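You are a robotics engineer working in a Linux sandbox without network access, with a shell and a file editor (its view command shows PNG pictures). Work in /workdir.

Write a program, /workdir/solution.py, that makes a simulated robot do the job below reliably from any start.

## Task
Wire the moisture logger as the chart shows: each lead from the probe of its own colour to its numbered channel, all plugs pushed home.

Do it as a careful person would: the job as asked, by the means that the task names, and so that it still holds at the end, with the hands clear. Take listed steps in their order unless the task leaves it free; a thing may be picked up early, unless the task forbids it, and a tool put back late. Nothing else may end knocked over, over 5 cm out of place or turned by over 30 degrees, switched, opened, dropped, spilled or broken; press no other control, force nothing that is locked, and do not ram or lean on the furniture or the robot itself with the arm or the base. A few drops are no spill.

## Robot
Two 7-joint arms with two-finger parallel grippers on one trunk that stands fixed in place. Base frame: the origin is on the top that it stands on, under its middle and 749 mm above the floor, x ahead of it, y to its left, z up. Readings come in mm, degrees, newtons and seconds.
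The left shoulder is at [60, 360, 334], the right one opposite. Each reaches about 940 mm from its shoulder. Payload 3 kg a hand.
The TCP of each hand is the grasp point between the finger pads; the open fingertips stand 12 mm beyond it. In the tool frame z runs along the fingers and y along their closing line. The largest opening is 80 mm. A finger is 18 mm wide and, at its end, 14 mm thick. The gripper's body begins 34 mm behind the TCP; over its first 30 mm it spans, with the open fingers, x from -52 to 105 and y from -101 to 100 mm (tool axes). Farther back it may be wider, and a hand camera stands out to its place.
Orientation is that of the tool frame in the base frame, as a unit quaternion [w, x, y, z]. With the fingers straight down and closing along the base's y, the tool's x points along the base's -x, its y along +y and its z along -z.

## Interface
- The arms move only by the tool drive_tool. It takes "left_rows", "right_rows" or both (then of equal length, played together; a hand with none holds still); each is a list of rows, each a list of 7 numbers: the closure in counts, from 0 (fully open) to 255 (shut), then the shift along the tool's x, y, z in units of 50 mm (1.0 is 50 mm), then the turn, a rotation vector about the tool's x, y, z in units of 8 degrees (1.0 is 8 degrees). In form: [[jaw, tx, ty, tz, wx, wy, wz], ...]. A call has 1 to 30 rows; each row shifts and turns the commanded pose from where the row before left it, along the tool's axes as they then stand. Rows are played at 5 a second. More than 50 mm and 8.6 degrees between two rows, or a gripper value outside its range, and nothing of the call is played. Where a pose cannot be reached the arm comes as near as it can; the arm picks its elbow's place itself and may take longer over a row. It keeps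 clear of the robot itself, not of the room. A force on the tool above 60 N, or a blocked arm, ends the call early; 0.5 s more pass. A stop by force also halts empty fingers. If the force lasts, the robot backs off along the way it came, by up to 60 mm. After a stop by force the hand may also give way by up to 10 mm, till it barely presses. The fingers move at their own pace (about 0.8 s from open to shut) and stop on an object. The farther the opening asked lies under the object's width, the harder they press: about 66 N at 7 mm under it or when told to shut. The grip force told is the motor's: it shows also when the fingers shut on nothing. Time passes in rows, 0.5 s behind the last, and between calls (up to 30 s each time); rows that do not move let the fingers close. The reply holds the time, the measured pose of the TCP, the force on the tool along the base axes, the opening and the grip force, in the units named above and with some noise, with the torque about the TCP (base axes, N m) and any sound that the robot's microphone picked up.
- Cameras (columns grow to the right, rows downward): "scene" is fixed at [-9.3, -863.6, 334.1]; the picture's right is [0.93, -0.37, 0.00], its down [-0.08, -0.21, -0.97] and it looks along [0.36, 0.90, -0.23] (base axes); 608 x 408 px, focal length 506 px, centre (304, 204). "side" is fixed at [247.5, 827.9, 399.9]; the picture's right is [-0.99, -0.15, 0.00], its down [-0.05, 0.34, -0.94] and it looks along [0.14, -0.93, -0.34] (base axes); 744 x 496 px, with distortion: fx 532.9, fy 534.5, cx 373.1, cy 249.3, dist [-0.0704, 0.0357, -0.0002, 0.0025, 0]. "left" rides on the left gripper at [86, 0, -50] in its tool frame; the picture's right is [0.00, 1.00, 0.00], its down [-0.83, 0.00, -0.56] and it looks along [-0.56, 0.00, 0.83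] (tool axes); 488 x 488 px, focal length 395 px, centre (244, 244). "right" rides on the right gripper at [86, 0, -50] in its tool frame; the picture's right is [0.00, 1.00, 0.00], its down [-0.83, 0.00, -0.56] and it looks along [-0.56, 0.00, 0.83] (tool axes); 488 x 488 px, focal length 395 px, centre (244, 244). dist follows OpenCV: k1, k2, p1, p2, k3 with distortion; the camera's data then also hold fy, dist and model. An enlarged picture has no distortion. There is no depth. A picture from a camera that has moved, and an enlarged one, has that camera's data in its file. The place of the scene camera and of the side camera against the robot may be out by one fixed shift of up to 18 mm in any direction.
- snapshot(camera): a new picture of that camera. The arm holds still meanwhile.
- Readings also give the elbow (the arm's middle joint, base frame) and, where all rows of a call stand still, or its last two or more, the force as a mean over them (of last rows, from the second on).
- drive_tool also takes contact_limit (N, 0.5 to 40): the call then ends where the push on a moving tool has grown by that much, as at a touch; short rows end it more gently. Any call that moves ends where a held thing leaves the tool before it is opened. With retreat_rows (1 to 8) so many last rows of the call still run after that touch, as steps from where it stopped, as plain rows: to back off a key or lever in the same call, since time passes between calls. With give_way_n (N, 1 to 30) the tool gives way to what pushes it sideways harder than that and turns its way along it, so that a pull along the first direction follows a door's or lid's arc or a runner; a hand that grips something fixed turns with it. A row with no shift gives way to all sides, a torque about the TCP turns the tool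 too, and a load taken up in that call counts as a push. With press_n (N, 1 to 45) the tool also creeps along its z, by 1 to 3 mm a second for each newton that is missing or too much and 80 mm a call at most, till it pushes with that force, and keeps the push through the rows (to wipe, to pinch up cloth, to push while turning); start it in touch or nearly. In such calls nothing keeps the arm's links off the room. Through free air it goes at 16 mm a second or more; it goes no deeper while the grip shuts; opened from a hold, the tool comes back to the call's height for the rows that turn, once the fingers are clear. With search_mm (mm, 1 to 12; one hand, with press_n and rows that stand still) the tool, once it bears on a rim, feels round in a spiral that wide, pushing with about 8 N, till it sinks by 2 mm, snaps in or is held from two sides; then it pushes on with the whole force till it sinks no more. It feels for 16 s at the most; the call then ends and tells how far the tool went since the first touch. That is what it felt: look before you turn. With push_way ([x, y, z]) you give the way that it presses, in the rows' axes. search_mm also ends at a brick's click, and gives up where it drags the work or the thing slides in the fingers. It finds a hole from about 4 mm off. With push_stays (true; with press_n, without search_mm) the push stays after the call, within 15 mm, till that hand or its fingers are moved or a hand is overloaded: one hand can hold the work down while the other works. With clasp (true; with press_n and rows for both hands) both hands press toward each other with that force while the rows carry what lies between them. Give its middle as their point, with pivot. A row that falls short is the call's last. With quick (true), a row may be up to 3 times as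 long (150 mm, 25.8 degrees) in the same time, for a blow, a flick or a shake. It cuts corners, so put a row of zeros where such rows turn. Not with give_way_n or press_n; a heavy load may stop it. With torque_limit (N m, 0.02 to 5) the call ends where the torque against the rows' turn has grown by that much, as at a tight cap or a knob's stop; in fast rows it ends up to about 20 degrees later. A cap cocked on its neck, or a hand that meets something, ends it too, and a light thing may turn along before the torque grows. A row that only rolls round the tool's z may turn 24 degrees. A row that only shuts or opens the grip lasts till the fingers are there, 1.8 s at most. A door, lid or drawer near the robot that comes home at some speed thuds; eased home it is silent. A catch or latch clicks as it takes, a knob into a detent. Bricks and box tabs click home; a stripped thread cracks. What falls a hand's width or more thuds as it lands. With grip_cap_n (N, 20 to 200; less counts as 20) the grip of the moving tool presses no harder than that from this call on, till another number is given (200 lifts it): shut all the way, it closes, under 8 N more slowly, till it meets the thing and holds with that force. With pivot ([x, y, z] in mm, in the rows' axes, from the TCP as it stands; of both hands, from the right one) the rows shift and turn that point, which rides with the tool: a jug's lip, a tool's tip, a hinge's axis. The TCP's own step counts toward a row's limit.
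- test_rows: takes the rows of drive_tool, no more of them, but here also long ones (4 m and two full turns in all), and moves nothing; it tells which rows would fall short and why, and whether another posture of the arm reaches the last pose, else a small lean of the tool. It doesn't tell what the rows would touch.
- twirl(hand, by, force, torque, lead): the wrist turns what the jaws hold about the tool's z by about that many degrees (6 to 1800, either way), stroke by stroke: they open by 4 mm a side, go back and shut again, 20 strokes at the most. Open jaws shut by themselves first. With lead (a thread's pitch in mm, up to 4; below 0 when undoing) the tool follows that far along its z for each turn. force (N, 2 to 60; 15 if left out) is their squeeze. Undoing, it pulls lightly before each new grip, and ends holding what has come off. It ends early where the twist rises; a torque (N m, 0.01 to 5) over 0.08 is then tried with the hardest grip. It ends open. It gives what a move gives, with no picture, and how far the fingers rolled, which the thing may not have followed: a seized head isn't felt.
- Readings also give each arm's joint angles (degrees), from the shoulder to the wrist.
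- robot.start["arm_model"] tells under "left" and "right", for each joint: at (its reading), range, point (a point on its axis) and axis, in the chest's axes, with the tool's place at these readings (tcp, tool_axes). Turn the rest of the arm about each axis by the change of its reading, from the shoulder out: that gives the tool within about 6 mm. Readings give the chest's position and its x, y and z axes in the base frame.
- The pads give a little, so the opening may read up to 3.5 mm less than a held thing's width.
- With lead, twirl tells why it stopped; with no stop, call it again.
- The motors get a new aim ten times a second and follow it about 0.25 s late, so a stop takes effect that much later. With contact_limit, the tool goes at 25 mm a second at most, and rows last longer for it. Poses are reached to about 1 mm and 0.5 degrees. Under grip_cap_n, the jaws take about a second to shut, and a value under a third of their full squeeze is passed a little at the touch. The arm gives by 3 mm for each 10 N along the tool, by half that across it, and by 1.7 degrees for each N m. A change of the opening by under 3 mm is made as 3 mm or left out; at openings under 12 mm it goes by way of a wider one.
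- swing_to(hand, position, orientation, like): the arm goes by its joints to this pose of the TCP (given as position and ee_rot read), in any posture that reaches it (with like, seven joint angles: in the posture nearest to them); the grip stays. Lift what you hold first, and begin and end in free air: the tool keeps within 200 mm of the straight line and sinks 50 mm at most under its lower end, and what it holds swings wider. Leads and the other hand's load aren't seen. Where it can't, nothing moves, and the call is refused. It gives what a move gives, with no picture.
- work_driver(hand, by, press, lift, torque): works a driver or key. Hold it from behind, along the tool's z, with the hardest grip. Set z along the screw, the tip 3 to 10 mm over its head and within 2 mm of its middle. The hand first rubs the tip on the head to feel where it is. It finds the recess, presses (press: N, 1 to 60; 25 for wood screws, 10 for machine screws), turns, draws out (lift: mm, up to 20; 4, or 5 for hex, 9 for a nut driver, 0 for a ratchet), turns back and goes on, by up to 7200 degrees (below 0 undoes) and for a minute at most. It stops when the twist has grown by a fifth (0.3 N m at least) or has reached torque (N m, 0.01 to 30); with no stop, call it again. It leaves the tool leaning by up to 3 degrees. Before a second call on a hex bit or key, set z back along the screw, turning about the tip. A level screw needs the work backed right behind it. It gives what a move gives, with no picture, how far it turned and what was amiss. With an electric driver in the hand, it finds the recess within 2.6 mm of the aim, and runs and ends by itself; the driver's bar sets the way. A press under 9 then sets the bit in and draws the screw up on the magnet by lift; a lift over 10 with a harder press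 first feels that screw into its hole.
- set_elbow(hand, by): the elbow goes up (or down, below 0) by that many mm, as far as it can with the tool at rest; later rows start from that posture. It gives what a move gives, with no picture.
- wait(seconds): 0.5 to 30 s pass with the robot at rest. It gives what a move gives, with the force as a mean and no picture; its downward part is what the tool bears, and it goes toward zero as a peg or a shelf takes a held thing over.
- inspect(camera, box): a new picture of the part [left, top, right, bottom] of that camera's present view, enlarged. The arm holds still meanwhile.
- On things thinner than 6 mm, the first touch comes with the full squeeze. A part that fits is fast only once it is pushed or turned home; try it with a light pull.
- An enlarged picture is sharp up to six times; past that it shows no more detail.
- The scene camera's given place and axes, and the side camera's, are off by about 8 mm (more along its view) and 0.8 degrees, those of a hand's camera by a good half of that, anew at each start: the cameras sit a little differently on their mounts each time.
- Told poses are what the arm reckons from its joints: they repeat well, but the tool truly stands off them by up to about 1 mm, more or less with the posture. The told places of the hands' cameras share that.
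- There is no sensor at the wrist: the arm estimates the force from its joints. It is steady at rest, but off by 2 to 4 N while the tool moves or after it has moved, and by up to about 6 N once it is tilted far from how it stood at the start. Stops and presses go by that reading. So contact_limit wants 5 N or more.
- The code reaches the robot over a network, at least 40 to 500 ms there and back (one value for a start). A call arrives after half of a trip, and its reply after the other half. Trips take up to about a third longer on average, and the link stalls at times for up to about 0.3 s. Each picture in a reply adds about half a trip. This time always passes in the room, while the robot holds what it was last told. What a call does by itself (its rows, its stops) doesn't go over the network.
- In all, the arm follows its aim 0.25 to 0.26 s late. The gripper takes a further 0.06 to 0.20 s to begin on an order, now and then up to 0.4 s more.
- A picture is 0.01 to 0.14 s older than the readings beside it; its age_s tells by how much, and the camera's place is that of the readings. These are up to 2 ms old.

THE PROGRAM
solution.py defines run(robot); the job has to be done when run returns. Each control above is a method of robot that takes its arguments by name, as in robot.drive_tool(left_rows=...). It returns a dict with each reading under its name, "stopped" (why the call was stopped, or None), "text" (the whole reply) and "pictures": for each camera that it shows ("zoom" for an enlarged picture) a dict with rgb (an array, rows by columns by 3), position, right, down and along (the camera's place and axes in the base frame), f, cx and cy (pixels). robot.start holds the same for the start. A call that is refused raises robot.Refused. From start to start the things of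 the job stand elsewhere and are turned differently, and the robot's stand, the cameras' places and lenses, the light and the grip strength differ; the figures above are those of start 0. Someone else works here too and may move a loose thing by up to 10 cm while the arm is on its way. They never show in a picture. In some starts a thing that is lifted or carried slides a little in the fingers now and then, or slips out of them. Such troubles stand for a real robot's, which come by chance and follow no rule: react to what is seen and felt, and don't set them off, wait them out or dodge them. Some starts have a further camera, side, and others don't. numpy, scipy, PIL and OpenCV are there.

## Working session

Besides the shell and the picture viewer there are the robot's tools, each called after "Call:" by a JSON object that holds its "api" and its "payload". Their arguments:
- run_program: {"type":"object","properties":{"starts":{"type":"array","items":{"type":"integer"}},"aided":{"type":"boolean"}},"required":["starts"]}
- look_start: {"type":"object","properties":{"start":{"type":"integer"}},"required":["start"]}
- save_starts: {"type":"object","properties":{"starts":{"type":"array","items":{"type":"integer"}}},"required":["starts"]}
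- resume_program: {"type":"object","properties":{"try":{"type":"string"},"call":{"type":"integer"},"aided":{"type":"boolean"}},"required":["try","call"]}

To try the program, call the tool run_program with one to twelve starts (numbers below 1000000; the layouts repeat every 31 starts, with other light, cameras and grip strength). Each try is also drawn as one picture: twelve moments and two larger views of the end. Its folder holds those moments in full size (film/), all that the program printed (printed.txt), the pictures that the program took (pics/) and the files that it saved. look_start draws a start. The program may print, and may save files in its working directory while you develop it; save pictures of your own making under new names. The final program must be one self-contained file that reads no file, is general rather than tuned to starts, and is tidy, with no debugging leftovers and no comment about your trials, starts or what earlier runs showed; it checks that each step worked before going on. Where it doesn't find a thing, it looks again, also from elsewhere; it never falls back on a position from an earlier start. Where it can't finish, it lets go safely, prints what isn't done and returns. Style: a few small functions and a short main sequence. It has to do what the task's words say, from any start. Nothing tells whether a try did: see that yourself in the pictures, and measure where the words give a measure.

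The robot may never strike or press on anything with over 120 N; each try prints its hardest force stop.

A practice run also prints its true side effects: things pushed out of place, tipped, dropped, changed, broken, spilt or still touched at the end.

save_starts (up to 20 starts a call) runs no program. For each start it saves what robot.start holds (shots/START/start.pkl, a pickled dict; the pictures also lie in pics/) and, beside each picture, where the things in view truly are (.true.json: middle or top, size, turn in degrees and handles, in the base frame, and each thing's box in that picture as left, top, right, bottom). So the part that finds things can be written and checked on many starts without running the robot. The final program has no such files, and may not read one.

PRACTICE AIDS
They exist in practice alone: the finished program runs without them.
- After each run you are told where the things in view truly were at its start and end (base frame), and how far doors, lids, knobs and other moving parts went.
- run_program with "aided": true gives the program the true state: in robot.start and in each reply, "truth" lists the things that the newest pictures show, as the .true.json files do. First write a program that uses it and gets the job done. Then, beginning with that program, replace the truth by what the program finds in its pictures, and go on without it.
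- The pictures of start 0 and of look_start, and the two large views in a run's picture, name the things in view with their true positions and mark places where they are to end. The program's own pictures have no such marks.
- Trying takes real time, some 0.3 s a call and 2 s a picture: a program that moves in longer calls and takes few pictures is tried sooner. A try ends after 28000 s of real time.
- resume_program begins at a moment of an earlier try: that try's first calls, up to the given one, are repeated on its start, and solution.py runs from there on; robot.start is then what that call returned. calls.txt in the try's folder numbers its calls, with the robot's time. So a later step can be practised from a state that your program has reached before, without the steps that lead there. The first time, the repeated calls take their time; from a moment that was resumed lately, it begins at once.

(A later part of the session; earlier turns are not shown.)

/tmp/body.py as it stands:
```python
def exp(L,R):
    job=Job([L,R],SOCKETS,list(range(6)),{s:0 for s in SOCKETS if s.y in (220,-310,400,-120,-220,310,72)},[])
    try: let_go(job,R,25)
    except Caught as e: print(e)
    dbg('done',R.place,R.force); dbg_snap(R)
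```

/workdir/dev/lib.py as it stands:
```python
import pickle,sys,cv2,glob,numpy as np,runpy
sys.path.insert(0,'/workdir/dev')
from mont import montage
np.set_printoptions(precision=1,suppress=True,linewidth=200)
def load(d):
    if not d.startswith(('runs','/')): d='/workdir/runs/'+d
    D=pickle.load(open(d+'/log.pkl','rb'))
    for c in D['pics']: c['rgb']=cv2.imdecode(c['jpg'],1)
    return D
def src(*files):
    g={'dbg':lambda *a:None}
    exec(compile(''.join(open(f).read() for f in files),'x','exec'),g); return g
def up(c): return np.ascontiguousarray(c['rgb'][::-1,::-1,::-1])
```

```bash
cd /workdir; ls; wc -l src/*.py; cat dev/build.sh; cat dev/mkexp.py
```

```text
dev
pics
runs
shots
solution.py
src
start0
v
  115 src/a_base.py
  181 src/b_arm.py
  145 src/c_rig.py
  142 src/d_table.py
  242 src/e_plan.py
  241 src/f_act.py
 1066 total
#!/bin/sh
# build.sh [seed]: dev build; with a seed also a dry run on a fake robot
cd /workdir
cat src/*.py dev/harness.py dev/draw.py dev/hooks.py > solution.py
python3 dev/check.py $1
from lib import *
# mkexp.py RUN body.py : solution.py = src + fixed calibration of RUN + body (defines exp(L,R))
D=pickle.load(open(f'runs/{sys.argv[1]}/log.pkl','rb')); S=pickle.load(open('shots/0/start.pkl','rb'))
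s=''.join(open(f).read() for f in sorted(glob.glob('src/*.py')))+open(sys.argv[2]).read()+f'''
def run(robot):
    robot.start.setdefault("arm_model",{ {h:{'point':[list(map(float,S['arm_model'][h]['point'][0]))]} for h in ('left','right')} })
    bench=Bench({D['bench'][0].tolist()},{D['bench'][1]}); L,R=Arm(robot,"left",bench),Arm(robot,"right",bench); L.other,R.other=R,L
    L.mount,R.mount=np.array({D['mounts']['left'].tolist()}),np.array({D['mounts']['right'].tolist()})
    KEEP.update(bench=(bench.origin, bench.yaw), mounts=dict(left=L.mount,right=R.mount))
    exp(L,R)
SOCKETS=[Socket(c,y) for c,y in enumerate((400,310,220,-220,-310,-400))]+[Socket(c,y) for c,y in enumerate((72,-24,-72,120,24,-120))]
'''
open('solution.py','w').write(s+''.join(open(f'dev/{f}.py').read() for f in ('harness','draw','hooks')))
```

```bash
cd /workdir; cat src/a_base.py src/b_arm.py
```

```text
"""Wire the moisture logger: every lead from the probe of its colour to the channel on the chart.

Lengths are in mm and angles in degrees. Places are in the bench frame unless they are called base.
"""
import itertools
from collections import namedtuple

import cv2
import numpy as np
from scipy import ndimage
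from scipy.optimize import least_squares, linear_sum_assignment
from scipy.spatial.transform import Rotation

COLOURS = ("red", "yellow", "green", "blue", "white", "black")
WHITE, BLACK = 4, 5
# The log of each colour's red, green and blue against the table's.
TINTS = np.array([[0.3, -0.55, -0.5], [0.35, 0.25, -0.7], [-0.65, 0.2, -0.25],
                  [-0.7, -0.2, 0.4], [0.45, 0.55, 0.6], [-0.8, -0.7, -0.6]])
UP = np.array([0.0, 0.0, 1.0])
FLAT = np.array([1.0, 1.0, 0.0])

SOCKET_HEIGHT = 48.0
CHANNEL_PLACES = 120.0 - 48.0 * np.arange(6)
BARREL_HALF = 17.0
PIN_LENGTH = 30.0
SLEEVE_PLACE = -44.5
RUN_UP = 39.0
CORD_LENGTH = 460.0

CAMERA_PLACE = np.array([86.4, 0.0, -50.5])
CAMERA_WAY = np.array([-0.5625, 0.0, 0.8268])
LOOK_DOWN = -34.0
CARRY_HEIGHT = 92.0
TRAVEL_HEIGHT = 340.0


# ---------------------------------------------------------------- geometry

def heading(yaw):
    yaw = np.radians(yaw)
    return np.stack([np.cos(yaw), np.sin(yaw), 0 * yaw], -1)


def yaw_of(way):
    return np.degrees(np.arctan2(way[..., 1], way[..., 0]))


def wrap(angle, low=-180.0):
    return (angle - low) % 360.0 + low


def length(way):
    return np.linalg.norm(way, axis=-1)


def grid(*ranges):
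    return np.stack(np.meshgrid(*ranges, indexing="ij"), -1).squeeze().astype(float)


def disc(radius):
    steps = np.arange(-int(radius), int(radius) + 1)
    return (length(grid(steps, steps)) <= radius).astype(np.uint8)


def tool_axes(yaw, lean=0.0, flip=0.0):
    """Fingers down, leaning to point toward yaw. The camera is behind them, or ahead with a flip of 180."""
    return Rotation.from_euler("ZYZ", [yaw, 180.0 - lean, flip], degrees=True).as_matrix()


class Bench:
    """The work's frame: on the table under the middle of the logger's face, x into it, y to the left."""

    def __init__(self, origin=(0, 0, 0), yaw=0.0):
        self.set(origin, yaw)

    def set(self, origin, yaw):
        self.origin, self.yaw = np.array(origin, float), yaw
        self.axes = np.array([heading(yaw), heading(yaw + 90), UP])

    def base(self, points):
        return self.origin + points @ self.axes

    def local(self, points):
        return (points - self.origin) @ self.axes.T

    def on_robot(self, points, margin=0.0):
        """Whether points are over or behind the feet of the robot's arms or of its trunk."""
        x, y, _ = self.base(points).T
        return ((x < 162 + margin) & (abs(y) > 262 - margin)) | ((x < 85) & (abs(y) < 60 + np.maximum(-x, 0)))


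class View:
    """A hand camera's picture. The arm's mount is the camera's shift and turn from its told place."""

    def __init__(self, picture, arm):
        self.picture, self.arm, self.rgb = picture, arm, picture["rgb"]

    def camera(self):
        axes = np.array([self.picture[way] for way in ("right", "down", "along")]).T
        turn = Rotation.from_rotvec(self.arm.mount[3:], degrees=True).as_matrix()
        place = self.picture["position"] + axes @ self.arm.mount[:3]
        return self.arm.bench.local(place), self.arm.bench.axes @ axes @ turn

    def project(self, points):
        place, axes = self.camera()
        seen = (points - place) @ axes
        centre = np.array([self.picture["cx"], self.picture["cy"]]) - 0.5
        return seen[..., :2] / np.maximum(seen[..., 2:], 1.0) * self.picture["f"] + centre

    def sample(self, points):
        """The colours at a grid of points; NaN outside the picture and behind the open fingers."""
        image = self.rgb.astype(np.float32)
        image[-160:, :145] = image[-160:, -145:] = np.nan
        pixels = np.clip(self.project(points), -9, 9999).astype(np.float32)
        return cv2.remap(image, pixels, None, cv2.INTER_LINEAR, borderValue=(np.nan,) * 3)


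# ---------------------------------------------------------------- arms

class Arm:
    """One arm with its hand and camera. A pose is a place and the tool's axes as columns."""

    def __init__(self, robot, hand, bench):
        self.robot, self.hand, self.bench = robot, hand, bench
        self.side = 1 if hand == "left" else -1
        self.reply = robot.start
        self.mount = np.zeros(6)
        self.opening = 80.0
        self.parked = self.snapped = False
        self.other = None

    @property
    def shoulder(self):
        start = self.robot.start
        return self.bench.local(np.add(start["arm_model"][self.hand]["point"][0], start["chest position"]))

    @property
    def place(self):
        return self.bench.local(np.array(self.reply[f"{self.hand}_position"], float))

    @property
    def axes(self):
        return self.bench.axes @ Rotation.from_quat(np.roll(self.reply[f"{self.hand}_ee_rot"], -1)).as_matrix()

    @property
    def force(self):
        return self.bench.axes @ self.reply[f"{self.hand}_ft_force"]

    @property
    def touched(self):
        return self.reply["stopped"] and "force on the tool" in self.reply["text"]

    def holds(self, grip):
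        return grip.widths[0] < self.reply[f"{self.hand}_grip_width"] < grip.widths[1]

    def posture(self, places, axes):
        """About how far the wrist is from the shoulder at poses, and how the last joint stands."""
        x, y, z = np.einsum("...i,...ij->j...", places - 207 * axes[..., 2] - self.shoulder, axes)
        return np.hypot(np.hypot(x, y) - 88, z), wrap(-self.side * np.degrees(np.arctan2(y, -x)), -225)

    def strain(self, *poses):
        """0 where the arm goes through these poses with ease, over 1 where it can't."""
        places, axes = map(np.array, zip(*poses))
        stretch, roll = self.posture(places, axes)
        to_arm = length((places - 120 * axes[..., 2] - self.other.shoulder) * FLAT).min()
        to_trunk = length(self.bench.base(places - 60 * axes[..., 2]) * FLAT).min()
        return max(0, (360 - stretch.min()) / 165, (stretch.max() - 620) / 85, (280 - to_arm) / 85,
                   (200 - to_trunk) / 55, (abs(roll + 45).max() - 115) / 44, 2 * (abs(np.diff(roll)) > 180).any())

    def rows(self, poses, step, turn_step=8.0):
        rows, place, axes = [], self.place, self.axes
        for goal, goal_axes in poses:
            turn = Rotation.from_matrix(axes.T @ goal_axes).as_rotvec(degrees=True)
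            count = int(max(length(goal - place) / step, length(turn) / turn_step)) + 1
            for k in range(count):
                now = axes @ Rotation.from_rotvec(turn * k / count, degrees=True).as_matrix()
                rows.append([*((goal - place) @ now / count / 50), *(turn / count / 8)])
            place, axes = goal, goal_axes
        return rows

    def command(self, rows):
        return {f"{self.hand}_rows": [[255 * (1 - self.opening / 80), *map(float, row)] for row in rows]}

    def drive(self, rows, **options):
        self.reply = self.robot.drive_tool(**self.command(rows), **options)
        self.snapped |= "snap" in self.reply["text"]
        return not self.reply["stopped"] and "out of reach" not in self.reply["text"]

    def move(self, *poses, step=45.0, **options):
        """Go through the poses in straight lines; tell whether the hand got to the last."""
        rows = self.rows(poses, step)
        return all(self.drive(rows[first:first + 30], **options) for first in range(0, len(rows), 30))

    def can_move(self, *poses):
        return "every row is in reach" in self.robot.test_rows(**self.command(self.rows(poses, 400, 90)))["text"]

    def set_fingers(self, opening, **options):
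        self.opening = opening
        self.drive([np.zeros(6)], **options)

    def rise(self, **options):
        """Go up to the height from which swings clear the work; if need be slowly, or off to one side."""
        outward = heading(yaw_of(self.place - self.shoulder))
        for step, shift in ((45, 0), (15, 0), (15, 60), (15, -60)):
            if self.place[2] < TRAVEL_HEIGHT - 30 and not self.touched:
                above = self.place + max(0, 130 - self.place[2]) * UP
                high = self.overhead(above + shift * outward)
                self.move((above + shift * outward / 2, self.axes), (high, self.axes), step=step, **options)
        return self.place[2] > 200

    def overhead(self, place):
        """The nearest place at the travel height that is within easy reach and clear of the other arm."""
        for arm, least, most in ((self.other, 320, np.inf), (self, 310, 640)):
            way = (place - arm.shoulder) * FLAT
            place = place - way + way * np.clip(length(way), least, most) / length(way)
        return place + max(0, TRAVEL_HEIGHT - place[2]) * UP

    def swing_once(self, place, axes):
        bearing = wrap(yaw_of(place - self.shoulder) + self.bench.yaw)
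        like = np.array([-self.side * bearing, 0, 0, 130, 0, 60, self.posture(place, axes)[1]])
        turn = np.roll(Rotation.from_matrix(self.bench.axes.T @ axes).as_quat(), 1)
        try:
            self.reply = self.robot.swing_to(hand=self.hand, position=self.bench.base(place).tolist(),
                                             orientation=turn.tolist(), like=like.tolist())
        except self.robot.Refused:
            return False
        return length(self.place - place) < 10

    def swing(self, place, axes):
        """Go by the joints, elbow up, to a pose high over the place; in two steps where one won't do."""
        self.parked = False
        if not self.rise():
            return False
        place = self.overhead(place)
        if self.swing_once(place, axes):
            return True
        halfway = self.overhead((self.place + place + self.shoulder) / 3 + 40 * UP)
        return self.swing_once(halfway, tool_axes(yaw_of(halfway - self.shoulder))) and self.swing_once(place, axes)

    def park(self):
        """Hold the hand up high, over the other arm's way and well off the wall behind the logger."""
        if not self.parked:
            yaw = -self.side * np.degrees(np.arccos(np.clip((-60 - self.shoulder[0]) / 330, -1, 1)))
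            self.swing(self.shoulder + 330 * heading(yaw) + 390 * UP, tool_axes(yaw))
            self.parked = True

    def approach(self, place, axes):
        self.other.park()
        return self.swing(place, axes)

    def viewpoint(self, target, distance, yaw, lean):
        """A pose within easy reach at which the camera has the target in the middle of its picture."""
        axes = tool_axes(yaw, lean)
        sight = axes @ (CAMERA_PLACE + distance * CAMERA_WAY)
        place = self.overhead(target - sight) * FLAT + (target - sight) * UP
        return place, Rotation.align_vectors([target - place], [sight])[0].as_matrix() @ axes

    def picture(self, opening=80.0):
        self.set_fingers(opening)
        return View(self.robot.snapshot(camera=self.hand)["pictures"][self.hand], self)

    def is_draped(self):
        """Whether anything in the picture moves along with the fingers as they open."""
        before, after = (np.log(cv2.blur(self.picture(opening).rgb[:-170], (5, 5)) + 10.0) for opening in (55, 80))
        change = abs(after - before - np.median(after - before, (0, 1))).max(-1)
        dbg('  drape', *['%.4f' % (change > t).mean() for t in (0.2, 0.3, 0.45)])
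        return (change > 0.3).mean() > 0.012

    def look_from(self, place, axes):
        """A picture from this pose, or from as near to it as the arm gets."""
        if self.swing(place, axes) and length(place - self.place) > 30:
            self.move((place, axes))
        return self.picture()

    def look(self, *aim):
        self.other.park()
        return self.look_from(*self.viewpoint(*aim))


def look_down(arm, target):
    """A close picture from straight over the target, by this arm if it gets there with ease."""
    options = []
    for looker, yaw in itertools.product((arm, arm.other), range(0, 360, 20)):
        axes = tool_axes(yaw, LOOK_DOWN)
        pose = target - axes @ (CAMERA_PLACE + 240 * CAMERA_WAY), axes
        if (pose[0] - 207 * axes[:, 2])[0] < 0:
            strain = looker.strain(pose, (looker.overhead(pose[0]), axes))
            options.append((strain + 0.6 * (looker is not arm) + abs(looker.posture(*pose)[1] + 45) / 900, looker, pose))
    _, looker, pose = min(options, key=lambda option: option[0])
    looker.other.park()
    return looker.look_from(*pose)


def look_with_either(arm, *aim):
    """A picture by this arm, unless only the other one gets to the viewpoint."""
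    return min(arm, arm.other, key=lambda arm: max(0.9, arm.strain(arm.viewpoint(*aim)))).look(*aim)
```

```bash
cd /workdir; cat src/c_rig.py src/d_table.py
```

```text
# ---------------------------------------------------------------- logger, probes and chart

Socket = namedtuple("Socket", "colour y")


def find_probe_row(views):
    """A rough bench frame (base origin and yaw) from the row of the four gaudy probes, or None."""
    points = grid(np.arange(-200, 1000, 3), np.arange(-800, 800, 3), 58)
    hues = ((0, 12, 0.55), (47, 13, 0.65), (138, 30, 0.4), (222, 20, 0.45))
    blobs = [[] for _ in hues]
    for view in views:
        rgb = np.nan_to_num(view.sample(view.arm.bench.local(points)))
        hue, saturation, value = cv2.split(cv2.cvtColor(rgb, cv2.COLOR_RGB2HSV))
        for found, (middle, spread, least) in zip(blobs, hues):
            mask = (abs(wrap(hue - middle)) < spread) & (saturation > least) & (value > 45)
            labels, count = ndimage.label(ndimage.distance_transform_edt(ndimage.binary_fill_holes(mask)) > 4)
            found += [points[labels == k + 1].mean(0) for k in range(count)]
    best, least_bend = None, 25.0
    for four in map(np.array, itertools.product(*blobs)):
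        middle = four.mean(0)
        _, (_, bend, _), (way, _, _) = np.linalg.svd(four - middle)
        along = np.sort((four - middle) @ way)
        gaps = np.diff(along)
        if gaps.min() > 60 and 350 < gaps.max() < 520 and bend < least_bend:
            inward = np.cross(way, UP) * np.sign(np.cross(way, UP) @ middle)
            logger = middle + way * (along[gaps.argmax()] + gaps.max() / 2)
            best, least_bend = (logger - 16 * inward - 63 * UP, yaw_of(inward)), bend
    return best


def find_holes(view, left, right, leeway, count):
    """The clearest holes in a stretch of the sockets' plane, from left to right, or None."""
    points = grid(0, np.arange(right, left, 0.5), SOCKET_HEIGHT + np.arange(-leeway - 7, leeway + 7, 0.5))
    shade = np.log(np.nan_to_num(view.sample(points)).sum(-1) + 20)
    ring = disc(10) - np.pad(disc(8), 2)
    contrast = cv2.erode(cv2.dilate(shade, disc(2)), ring, borderValue=0) - cv2.dilate(shade, disc(3))
    labels, found = ndimage.label(contrast > 0.25)
    blobs = [np.where(labels == k + 1, contrast - 0.25, 0) for k in range(found)]
    holes = [np.tensordot(blob, points, 2) / blob.sum() for blob in sorted(blobs, key=np.sum)[-count:]]
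    return np.array(sorted(holes, key=lambda hole: -hole[1])) if found >= count else None


def sight_channels(view):
    """Where the logger's six sockets are in the picture, or None."""
    holes = find_holes(view, 165, -165, 30, 6)
    if holes is None or abs(np.diff(holes, 2, axis=0)).max() > 3:
        return None
    return view.project(holes)


def adjust(arms, sightings):
    """Fit the bench frame and both cameras' mounts to all sightings of the logger's sockets."""
    bench = arms[0].bench

    def misfit(guess):
        bench.set(guess[:3], guess[3])
        arms[0].mount, arms[1].mount = guess[4:].reshape(2, 6)
        errors = [view.project(grid(0, CHANNEL_PLACES, SOCKET_HEIGHT)) - seen for view, seen in sightings]
        return np.append(errors, [arm.mount / [8, 8, 10, 1, 1, 1] for arm in arms])

    misfit(least_squares(misfit, np.r_[bench.origin, bench.yaw, arms[0].mount, arms[1].mount]).x)


def name_colours(samples):
    """Which colour each of six samples is, given that every colour occurs once."""
    tints = np.log(np.array(samples) + 8.0)
    return linear_sum_assignment(length((tints - tints.mean(0))[:, None] - (TINTS - TINTS.mean(0))) ** 2)[1]


def glyphs(shade):
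    """The box and the size-free shape of every printed character in a grey picture."""
    ink = 1 - shade / cv2.morphologyEx(shade + 1, cv2.MORPH_CLOSE, disc(12))
    boxes = ndimage.find_objects(ndimage.label(ink > 0.35)[0])
    return [(box, cv2.resize(ink[box] / ink[box].max(), (12, 20), interpolation=cv2.INTER_AREA).ravel())
            for box in boxes if ink[box].shape[0] > 16 and 5 < ink[box].shape[1] < ink[box].shape[0]]


def read_chart(chart, logger):
    """For each colour the logger's socket that bears the number printed in that colour's row, or None."""
    numbers = []
    for place in CHANNEL_PLACES:
        label = logger.sample(grid(0, place - np.arange(-14, 14, 0.6), SOCKET_HEIGHT + np.arange(37, 8, -0.6)))
        numbers += [shape for _, shape in glyphs(np.nan_to_num(label).mean(-1).T)]
    rgb = chart.rgb[::-1, ::-1].astype(np.float32)
    shade = rgb.mean(-1)
    labels, _ = ndimage.label(shade > 0.8 * np.median(shade[180:330, 150:340]))
    sheet = ndimage.binary_fill_holes(labels == np.bincount(labels[180:330, 150:340].ravel()).argmax())
    rows = []
    for (down, across), shape in glyphs(shade):
        row = (down.start + down.stop) // 2
        if sheet[down, across].all():
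            left, right = np.flatnonzero(sheet[row])[[0, -1]]
            swatch = int(left + 0.085 * (right - left))
            if across.start > left + 0.8 * (right - left):
                rows.append((rgb[row - 4:row + 5, swatch - 4:swatch + 5].mean((0, 1)), shape))
    if len(rows) < 6 or len(numbers) != 6:
        return None
    swatches, shapes = map(np.array, zip(*rows[-6:]))
    unlikeness = 1 - np.corrcoef(shapes, numbers)[:6, 6:]
    chosen = linear_sum_assignment(unlikeness)
    dbg('chart', unlikeness[chosen].max(), np.sort(unlikeness.ravel())[6])
    return dict(zip(name_colours(swatches), CHANNEL_PLACES[chosen[1]])) if unlikeness[chosen].max() < 0.35 else None


def locate_logger(arms):
    """Set the bench frame roughly, looking in ever more directions until the probes are seen."""
    views = []
    for arm in arms:
        arm.move((arm.place * FLAT + 420 * UP, arm.axes))
    for yaw, lean in ((10, -18), (0, -34), (45, -10), (-20, 0)):
        for arm in sorted(arms, key=lambda arm: arm.side * arm.place[1]):
            views.append(arm.look_from(np.array([340.0, arm.side * 200, 450]), tool_axes(arm.side * yaw, lean)))
        row = find_probe_row(views)
        if row:
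            arms[0].bench.set(*row)
            return True
    return False


def find_sockets(arms, distance):
    """Calibrate on the logger's sockets, then find the probes and read the chart: all twelve sockets, or None."""
    sightings, charts = [], []
    for arm in arms:
        for nearer, yaw, lean in ((0, 0, 18), (10, -35, 12), (60, 0, 25), (50, 0, -8), (10, 35, 12)):
            view = arm.look(SOCKET_HEIGHT * UP, distance - nearer, arm.side * yaw, lean)
            seen = sight_channels(view)
            if seen is not None:
                sightings.append((view, seen))
                adjust(arms, sightings)
        dbg(arm.hand, len(sightings), arm.mount, arm.bench.origin, round(arm.bench.yaw, 1))
        if sum(view.arm is arm for view, _ in sightings) < 3:
            return None
        charts.append(arm.look([190, 0, 215], distance + 130, 0, 28))
    rows = [look_with_either(arm, [0, arm.side * 310, SOCKET_HEIGHT], distance - 70, 0, 8) for arm in arms[::-1]]
    probes = [find_holes(view, y + 140, y - 140, 4, 3) for view, y in zip(rows, (-310, 310))]
    readings = (read_chart(chart, view) for chart in charts for view, _ in sightings)
    channels = next(filter(None, readings), None)
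    if channels is None or any(holes is None for holes in probes):
        return None
    tops = [np.nanmean(view.sample(hole + grid(np.arange(12, 30), np.arange(-9, 10), 20)), (0, 1))
            / np.median(view.rgb[:150], (0, 1)) * 120 for view, holes in zip(rows, probes) for hole in holes]
    return ([Socket(colour, hole[1]) for colour, hole in zip(name_colours(tops), np.vstack(probes))]
            + [Socket(colour, y) for colour, y in channels.items()])


# ---------------------------------------------------------------- leads on the table

FIELD = grid(np.arange(-460, 0), np.arange(-620, 620), 6)
Plug = namedtuple("Plug", "colour place yaw socket is_left retreat", defaults=(None, None, 0))


def patch(along, across):
    """Points to either side of a line, in its own frame."""
    return grid(np.array(along), np.union1d(across, np.negative(across))).reshape(-1, 2)


def read_map(layer, place, yaw, points):
    """The mean of a map of the field over a patch, for any number of places and yaws."""
    spots = (place[..., None, :] + points[:, :1] * heading(yaw)[..., None, :]
             + points[:, 1:] * heading(yaw + 90)[..., None, :] - FIELD[0, 0])
    return ndimage.map_coordinates(layer, [spots[..., 0], spots[..., 1]], order=1).mean(-1)


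def outline(plugs, rear, front, width):
    """A map of the field with a stripe along each of the plugs."""
    layer = np.zeros(FIELD.shape[:2], np.float32)
    for plug in plugs:
        ends = np.rint(plug.place + np.outer([rear, front], heading(plug.yaw)) - FIELD[0, 0]).astype(int)
        cv2.line(layer, *ends[:, 1::-1].tolist(), 1, width)
    return layer


def tint_map(views, filled):
    """The field from above, each spot from the nearest camera, as tints against the table around it."""
    tints, nearest = np.zeros(FIELD.shape, np.float32), np.full(FIELD.shape[:2], np.inf)
    for view in views:
        rgb, rays = view.sample(FIELD), view.camera()[0] - FIELD
        raised = FIELD + rays * (SOCKET_HEIGHT - 6) / rays[..., 2:]
        rgb[(FIELD[..., 0] > -6) & (abs(FIELD[..., 1]) > 185)] = np.nan
        for socket in filled:
            rgb[(raised[..., 0] > -48) & (abs(raised[..., 1] - socket.y) < 11)] = np.nan
        better = (length(rays) < nearest) & ~np.isnan(rgb[..., 0])
        if better[2::4, 2::4].any():
            coarse = rgb[2::4, 2::4]
            coarse = np.where(np.isnan(coarse), np.nanmedian(coarse, (0, 1)), coarse).astype(np.uint8)
            table = cv2.resize(cv2.medianBlur(coarse, 25), FIELD.shape[1::-1])
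            tints[better] = np.log((rgb[better] + 4) / (table[better] + 4.0))
            nearest[better] = length(rays[better])
    return tints


def ramp(value, zero, one):
    return np.clip((value - zero) / (one - zero), 0, 1)


def colour_layers(tints):
    """For each colour a map, from 0 to 1, of how surely a spot shows it."""
    light = tints.mean(-1)
    hues = TINTS[:4] - TINTS[:4].mean(1, keepdims=True)
    gaudy = np.moveaxis(tints @ (hues.T / length(hues)), -1, 0)
    gaudy = ramp(gaudy / length(hues)[:, None, None], 0.33, 0.55) * (gaudy == gaudy.max(0))
    # Unlike a shadow, a black barrel is bluer than the wood; a black cord is narrow, but wider than a seam.
    barrel = ramp(light, 0, -0.2) * ramp(tints[..., 2] - tints[..., 0], 0.04, 0.12)
    seamless = cv2.morphologyEx(light, cv2.MORPH_CLOSE, disc(1.5))
    cord = ramp(seamless - 1.5 * cv2.morphologyEx(np.minimum(seamless, 0), cv2.MORPH_BLACKHAT, disc(5)), -0.8, -1.2)
    plain = np.array([ramp(light, 0.12, 0.3), np.maximum(barrel, cord)])
    return np.concatenate([gaudy, plain * (1 - gaudy.max(0))], dtype=np.float32)


class Table:
    """What lies before the logger: the loose plugs, and maps of where leads are in the way."""
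    BARREL = patch(range(-15, 16, 3), [0, 3, 6])
    BESIDE = np.vstack([patch(range(-15, 16, 3), [8.5]), patch([-22, -19, 19, 22], [6, 7])])
    PIN = patch(range(19, 45, 2), [0, 1])
    BESIDE_PIN = patch(range(15, 52), range(7, 13))
    AHEAD = patch(range(52, 66, 2), [0, 2])
    SLEEVE = patch(range(-24, -18), [0, 2])
    CORD = patch(range(-40, -28, 2), [0, 1])

    def __init__(self, views, filled):
        self.views = views
        self.layers = colour_layers(tint_map(views, filled))
        self.plugs = [plug for colour in range(6)
                      for plug in self.find_plugs(colour, 2 - sum(socket.colour == colour for socket in filled))]
        self.leads = (self.layers > 0.7).astype(np.float32)
        self.leads[BLACK] *= 1 - outline(self.plugs, -17, 17, 28) + outline(self.plugs, -9, 9, 10)

    def obstacles(self, colour):
        """Maps of the plugs of other colours, of the leads of other colours, and of all leads."""
        plugs = [plug for plug in self.plugs if plug.colour != colour]
        return (np.maximum(outline(plugs, -11, 11, 13), outline(plugs, -24, 44, 6)),
                np.delete(self.leads, colour, 0).max(0), self.leads.max(0))

    def likeness(self, colour, place, yaw):
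        parts = ((colour, self.BARREL, 1), (colour, self.BESIDE, -0.7), (colour, self.CORD, 0.2),
                 (colour, self.AHEAD, -0.2), (WHITE, self.PIN, 0.3), (BLACK, self.SLEEVE, 0.3))
        return sum(weight * read_map(self.layers[layer], place, yaw, part) for layer, part, weight in parts)

    def best_fit(self, colour, places, yaws):
        """The likeliest plug at or near these places and yaws, with its score."""
        for steps in np.outer([1.5, 0.6, 0.25, 0], range(-3, 4)):
            scores = self.likeness(colour, places[:, None], yaws[None])
            k, j = np.unravel_index(scores.argmax(), scores.shape)
            plug = Plug(colour, places[k], wrap(yaws[j]))
            places, yaws = plug.place + grid(steps, steps, 0).reshape(-1, 3), plug.yaw + 2.5 * steps
        return scores.max(), plug

    def find_plugs(self, colour, count):
        """Up to so many plugs of a colour; a plug's place is the middle of its barrel, its yaw that of its pin."""
        places = FIELD[::3, ::3][cv2.blur(self.layers[colour], (11, 11))[::3, ::3] > 0.55]
        if colour in (WHITE, BLACK):
            places = places[~self.views[0].arm.bench.on_robot(places, 6)]
        for _ in range(count):
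            if len(places):
                score, plug = self.best_fit(colour, places, np.arange(0, 360, 12))
                reverse = self.best_fit(colour, plug.place[None], np.array([plug.yaw + 180]))
                score, plug = reverse if reverse[0] > score else (score, plug)
                places = places[length(places - plug.place) > 33]
                dbg_score(plug, score)
                if score > (1.05 if colour in (WHITE, BLACK) else 0.8):
                    yield plug

    def trace_cord(self, plug):
        """Clearly seen spots of a plug's cord: how far from the plug, the place and the yaw toward the plug."""
        layer, place, yaw, unseen = self.layers[plug.colour], plug.place - 25 * heading(plug.yaw), plug.yaw, 0
        turns = np.arange(-40, 41, 4)
        for behind in range(30, 400, 5):
            scores = read_map(layer, place, yaw + turns, patch(range(-16, -3, 2), [0, 1, 2]))
            yaw = yaw + turns[np.argmax(scores - (turns / 60) ** 2)]
            place = place - 5 * heading(yaw)
            unseen = 0 if read_map(layer, place, yaw, patch([-5, 0, 5], [0, 1])) > 0.7 else unseen + 5
            if unseen > 80:
                return
            if not unseen and behind >= 45 and behind % 15 == 0:
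                yield behind, place, wrap(yaw)

    def is_pinned(self, plug):
        """Whether another lead crosses the plug's pin."""
        return read_map(self.obstacles(plug.colour)[1], plug.place, plug.yaw, self.BESIDE_PIN) > 0.06

    def tightness(self, colour, places, yaws):
        """How little room the other leads would leave to a plug at these places and yaws."""
        room = ndimage.distance_transform_edt(cv2.blur(self.obstacles(colour)[1], (4, 4)) < 0.6)
        return (read_map(ramp(room, 14, 2), places, yaws, patch(range(-20, 50, 5), range(0, 30, 5)))
                + 2 * read_map(ramp(room, 36, 10), places, yaws, patch([0, -3], [0, 3])) ** 2)
```

```bash
cd /workdir; cat src/e_plan.py
```

```text
# ---------------------------------------------------------------- choosing a grip

Grip = namedtuple("Grip", "turns skew leans shifts tips opening widths squeeze minds_cords cost")
FIRM = Grip([0], 0, [0, -16, 8, 16], [-3, -8, 4], 0.0, 21, (11, 14.5), 200, 1, 0)
BY_SIDES = Grip([0, 180], 18, [0, 16, 34], [0, -9, 9], 0.0, 23, (10, 15), 40, 0.6, 2)
BY_ENDS = Grip([90, -90], 18, [0, 18, 34], [0, -6], 9.5, 45, (29, 38), 40, 0, 2.5)
BY_CORD = Grip([0], 0, [0], [0], 0.0, 15, (1.5, 6), 20, 1, 3)
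TRAILING = 100.0  # A plug that is farther than this from the fingers trails behind them.
KEPT_TURN = 0.4  # A plug that is laid down springs back, and keeps about this share of its turn.
MIDDLE = np.array([-210.0, 0.0, 6.0])

Job = namedtuple("Job", "arms sockets order filled tries")
Rest = namedtuple("Rest", "cost spot yaw settled")
Hold = namedtuple("Hold", "cost arm plug grip behind place yaw lean flip")
HAND_BODY = np.vstack([part.reshape(-1, 3) for part in (
    *(grid([-x, x], np.linspace(-101, 101, 15), z) for x, z in ((21, -34), (27, -50), (32, -90))),
    *(grid(x, [-18, 0, 18], z) for x, z in ((-52, -45), (-42, -45), (-32, -45), (50, -60), (74, -56), (95, -44), (113, -58))))])


def is_clear(job, arm, pose, opening):
    """Whether the hand keeps off the table, the logger, the probes, the robot and the plugs that are in."""
    fingers = np.vstack([grid([-9, 9], np.linspace(-1, 1, 5) * (opening / 2 + 14), 12),
                         grid([-13, 13], np.linspace(-1, 1, 5) * (opening / 2 + 20), -25)]).reshape(-1, 3)
    points = pose[0] + np.vstack([HAND_BODY, fingers]) @ pose[1].T
    x, y, z = points.T
    plugged = (x > -65) & (abs(y[:, None] - [socket.y for socket in job.filled]) < 11).any(1)
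    top = np.select([(x > -3) & (abs(y) < 155), (x > -3) & (abs(y) < 435), plugged, (x > -6) & (abs(y) < 435)],
                    [105.5, 71, 56, 35], -9)
    on_robot = arm.bench.on_robot(points) & (z < 35) | (length((points - arm.other.shoulder) * FLAT) < 95)
    return (z > top).all() and z[:len(HAND_BODY)].min() > 13 and not on_robot.any()


def pose_of(hold):
    return hold.place, tool_axes(hold.yaw, hold.lean, hold.flip)


def raised(pose, height):
    return pose[0] * FLAT + height * UP, pose[1]


def shifted(pose, x=0.0, z=0.0):
    return pose[0] + [x, 0, z], pose[1]


def turning(turn, roll=0.0):
    return Rotation.from_euler("zx", [turn, roll], degrees=True).as_matrix()


def route(hold, goal, turn, roll=0.0):
    """The hand's poses from a hold to a goal. They stay low, off the logger and off the robot."""
    back = hold.place - hold.plug.retreat * heading(hold.yaw if hold.grip is BY_CORD else hold.plug.yaw) + 16 * UP
    back[0] = min(back[0], max(hold.place[0], -125))
    bow = np.linspace(*np.minimum([back, goal], [-125, np.inf, 0]), 5)
    for centre, radius in ((hold.arm.shoulder, 390), (hold.arm.bench.local(np.zeros(3)), 180)):
        ways = (bow - centre) * FLAT
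        bow = np.minimum(bow + ways * np.maximum(0, radius / length(ways) - 1)[:, None], [-65, np.inf, 0])
    places = [hold.place, back, *(np.vstack([back, bow, goal]) * FLAT + CARRY_HEIGHT * UP), goal]
    return [(place, turning(turn * share, roll * share) @ pose_of(hold)[1])
            for place, share in zip(places, np.clip(np.arange(-3, 7) / 4, 0, 1))]


def crowding(obstacles, grip, place, yaw):
    """0 where no lead is under or between the fingers but the one they want, 1 or more where they have no room."""
    other_plugs, other_leads, leads = obstacles
    under = patch(range(-10, 11, 2), np.arange(grip.widths[1] / 2 + 3, grip.opening / 2 + 15))
    between = patch(range(-5, 6) if grip is BY_ENDS else range(-10, 11), np.arange(max(2, grip.widths[0] / 2)))
    cords = read_map(leads, place, yaw, under) / 0.04
    return (read_map(other_plugs, place, yaw, under) / 0.03 + read_map(other_leads, place, yaw, between) / 0.06
            + min(cords, grip.minds_cords))


def holds(job, table, plug):
    """All the ways to take hold of a plug, or of its cord, that have room and are in reach."""
    spots = [(grip, 0, plug.place, plug.yaw) for grip in (FIRM, BY_SIDES, BY_ENDS)]
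    obstacles = table.obstacles(plug.colour)
    for grip, behind, spot, way in spots + [(BY_CORD, *spot) for spot in table.trace_cord(plug)]:
        for turn, skew, shift in itertools.product(grip.turns, {0, grip.skew}, grip.shifts):
            skew = np.clip(wrap(-2 * (way + turn)) / 2, -skew, skew)
            yaw = way + turn + skew
            place = (spot + shift * heading(yaw)) * FLAT
            crowd = crowding(obstacles, grip, place, yaw)
            if crowd >= 1:
                continue
            cost = grip.cost + 1.5 * crowd + behind / 90 + abs(skew) / 14 + abs(shift - grip.shifts[0]) / 12
            for arm, lean, flip in itertools.product(job.arms, grip.leans, (0, 180)):
                axes = tool_axes(yaw, lean, flip)
                pose = place + (grip.tips + abs(axes[2]) @ [9, 0, 12]) * UP, axes
                strain = arm.strain(pose)
                if strain < 1 and is_clear(job, arm, pose, grip.opening):
                    yield Hold(cost + strain + abs(lean) / 80, arm, plug, grip, behind, pose[0], yaw, lean, flip)


def earlier_tries(job, plug):
    return [(hold, poses) for hold, poses in job.tries if hold.plug.socket == plug.socket]


def staleness(job, hold):
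    """Grows with every earlier try at the same plug, the more the more it was like this one."""
    return sum(0.4 + (length(old.place - hold.place) < 35) * (1.2 + 3 * (old.arm is hold.arm and old.flip == hold.flip))
               for old, _ in earlier_tries(job, hold.plug) if old.grip is hold.grip)


def turn_home(plug):
    """The turn that points a plug at the logger without curling its cord."""
    return -wrap(plug.yaw, -90 if plug.is_left else -270)


def roll_at(socket, arms):
    """How far the hand rolls about the plug, to keep off an arm's foot that stands beside the socket."""
    return sum(37 * arm.side for arm in arms if length(arm.shoulder * FLAT - [0, socket.y, 0]) < 215)


def route_to_socket(hold):
    """The hand's poses until the pin stands just before its socket."""
    turn, place = turn_home(hold.plug), np.array([-BARREL_HALF - RUN_UP, hold.plug.socket.y, SOCKET_HEIGHT - 1])
    roll = roll_at(hold.plug.socket, (hold.arm, hold.arm.other))
    return route(hold, place + turning(turn, roll) @ (hold.place - hold.plug.place), turn, roll)


def is_workable(job, hold, poses):
    if hold.grip is FIRM:
        poses = [*poses, shifted(poses[-1], x=RUN_UP)]
    return hold.arm.strain(*poses) < 1 and all(is_clear(job, hold.arm, pose, hold.grip.opening) for pose in poses[:0:-1])


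def is_handy(job, plug):
    """Whether a plug that lay so could go straight into its socket."""
    for lean, flip, arm in itertools.product(FIRM.leans, (0, 180), job.arms):
        hold = Hold(0, arm, plug, FIRM, 0, plug.place - 3 * heading(plug.yaw) + 8 * UP, plug.yaw, lean, flip)
        if (arm.strain(pose_of(hold)) < 0.6 and is_clear(job, arm, shifted(pose_of(hold), x=15), FIRM.opening)
                and is_workable(job, hold, route_to_socket(hold))):
            return True
    return False


def overhung(job, colour, places, margin=0.0):
    """Whether places are where the lead of this colour hangs once it is wired."""
    right, left = sorted(socket.y for socket in job.sockets if socket.colour == colour)
    x, y, _ = places.T
    return (x > -175 - margin) & (y > right - 40 - margin) & (y < left + 40 + margin)


def resting_places(job, table, plug, trailing):
    """Places and yaws to lay a plug down in, the best first: where it settles handy, or else near the middle."""
    spots = grid(np.arange(-335, -120, 15), np.arange(-440, 441, 20), 6).reshape(-1, 3)
    spots = spots[length(spots - plug.place) > 60]
    settled = spots + 25 * heading(yaw_of(plug.place - spots))
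    base_costs = length(spots - plug.place) + abs(spots[:, 1]) / 4
    base_costs += 300 * sum(overhung(job, colour, spots, 25) for colour in job.order[:job.order.index(plug.colour)])
    base_costs += 150 * sum(length(spots - poses[-1][0]) < 70 for _, poses in earlier_tries(job, plug))
    options = []
    for share in [0] if trailing else [0, 0.5, 1]:
        turn = np.clip(share * turn_home(plug), -95, 95)
        yaws = yaw_of(plug.place - spots) if trailing else np.full(len(spots), plug.yaw + KEPT_TURN * turn)
        costs = base_costs + 250 * table.tightness(plug.colour, spots, yaws)
        costs += abs(abs(turn_home(plug) - KEPT_TURN * turn) - 90)
        options += [Rest(cost, spot, yaw + (1 - KEPT_TURN) * turn, plug._replace(place=place, yaw=yaw, retreat=0))
                    for cost, spot, yaw, place in zip(costs, spots, yaws, settled)]
    handy = (rest for rest in sorted(options, key=lambda rest: rest.cost) if is_handy(job, rest.settled))
    central = (rest for rest in sorted(options, key=lambda rest: rest.cost + 3 * length(rest.spot - MIDDLE))
               if length(rest.spot - MIDDLE) < max(150 * (rest.yaw != plug.yaw), length(plug.place - MIDDLE) - 50))
    return [*itertools.islice(handy, 200), *itertools.islice(central, 400 if trailing else 150)]


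def route_to_rest(job, hold, rests):
    """The hand's poses that leave the plug in the first of the resting places that it gets to, or None."""
    wired = [[SLEEVE_PLACE, socket.y, 0] for socket in job.filled if socket.colour == hold.plug.colour]
    if hold.grip is BY_CORD and any(length(hold.place - end) < 150 for end in wired):
        return None
    for _, spot, yaw, _ in rests:
        if hold.behind > TRAILING:
            turn = wrap(yaw - hold.yaw)
            goal = spot * FLAT - hold.behind * heading(yaw) + hold.place * UP
        else:
            turn = yaw - hold.plug.yaw
            goal = spot + turning(turn) @ (hold.place - hold.plug.place)
        if abs(turn) < 100 and all(150 < length(goal - end) < CORD_LENGTH - hold.behind - 30 for end in wired):
            poses = route(hold, goal, turn)
            if is_workable(job, hold, poses):
                return poses
    return None


def mates_of(table, plug):
    return [mate for mate in table.plugs if mate.colour == plug.colour and mate.place is not plug.place]


def assigned(job, table, plug):
    """The plug with its socket: the left one for a lead's left end, so that its cord makes no loop.

    A pin is backed out from under a cord; where a try left the plug in its place, the next does the opposite.
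    """
    pair, mates = sorted(socket for socket in job.sockets if socket.colour == plug.colour), mates_of(table, plug)
    is_left = plug.place[1] > mates[0].place[1] if mates else plug.yaw > 0
    socket = (max if is_left else min)(socket for socket in pair if socket not in job.filled)
    plug = plug._replace(socket=socket, is_left=socket == pair[1], retreat=45 * table.is_pinned(plug))
    for old, _ in earlier_tries(job, plug)[-1:]:
        if length(old.plug.place - plug.place) < 50:
            return plug._replace(retreat=45 - old.plug.retreat)
    return plug


def awkwardness(job, place):
    """How hard a plug is to take at this place, for being near to the logger or to an arm's foot."""
    to_foot = min(length((place - arm.shoulder) * FLAT) for arm in job.arms)
    return max(0, place[0] + 190) / 20 + max(0, 290 - to_foot) / 12


def delay(job, table, plug, colour):
    """How well a plug can wait while the lead of this colour is wired.

    Plugs in its way go first, from the rear. Then goes the end that drags or shoves its mate to the better place.
    """
    if plug.colour != colour:
        return plug.place[0] / 20 - 15 + 5 * sum(old.plug.socket == plug.socket for old, _ in job.tries[-12:])
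    for mate in mates_of(table, plug):
        way = mate.place - [SLEEVE_PLACE, plug.socket.y, 6]
        slack = CORD_LENGTH + 25 - length(way)
        if slack < 0:
            return awkwardness(job, mate.place + slack * way / length(way)) - slack / 60
        return max(awkwardness(job, mate.place + shove * heading(mate.yaw)) for shove in (0, slack / 2))
    return 0


def plans(job, table, plugs, colour):
    """Holds with their routes, the best first. Plugs of another colour than this are only laid aside."""
    options, rests = [], {}
    for plug in (assigned(job, table, plug) for plug in plugs):
        for hold in holds(job, table, plug):
            if hold.grip is not FIRM or plug.colour == colour:
                cost = hold.arm.strain(*route_to_socket(hold)) - 1.5 if hold.grip is FIRM else 0.3
                cost += delay(job, table, plug, colour) + staleness(job, hold) + 0.3 * hold.arm.parked
                options.append((hold.cost + cost, hold))
    for _, hold in sorted(options, key=lambda option: option[0]):
        kind = hold.plug.socket, hold.behind > TRAILING
        if hold.grip is not FIRM and kind not in rests:
            rests[kind] = resting_places(job, table, hold.plug, kind[1])
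        poses = route_to_socket(hold) if hold.grip is FIRM else route_to_rest(job, hold, rests[kind])
        if poses and is_workable(job, hold, poses):
            yield hold, poses
```

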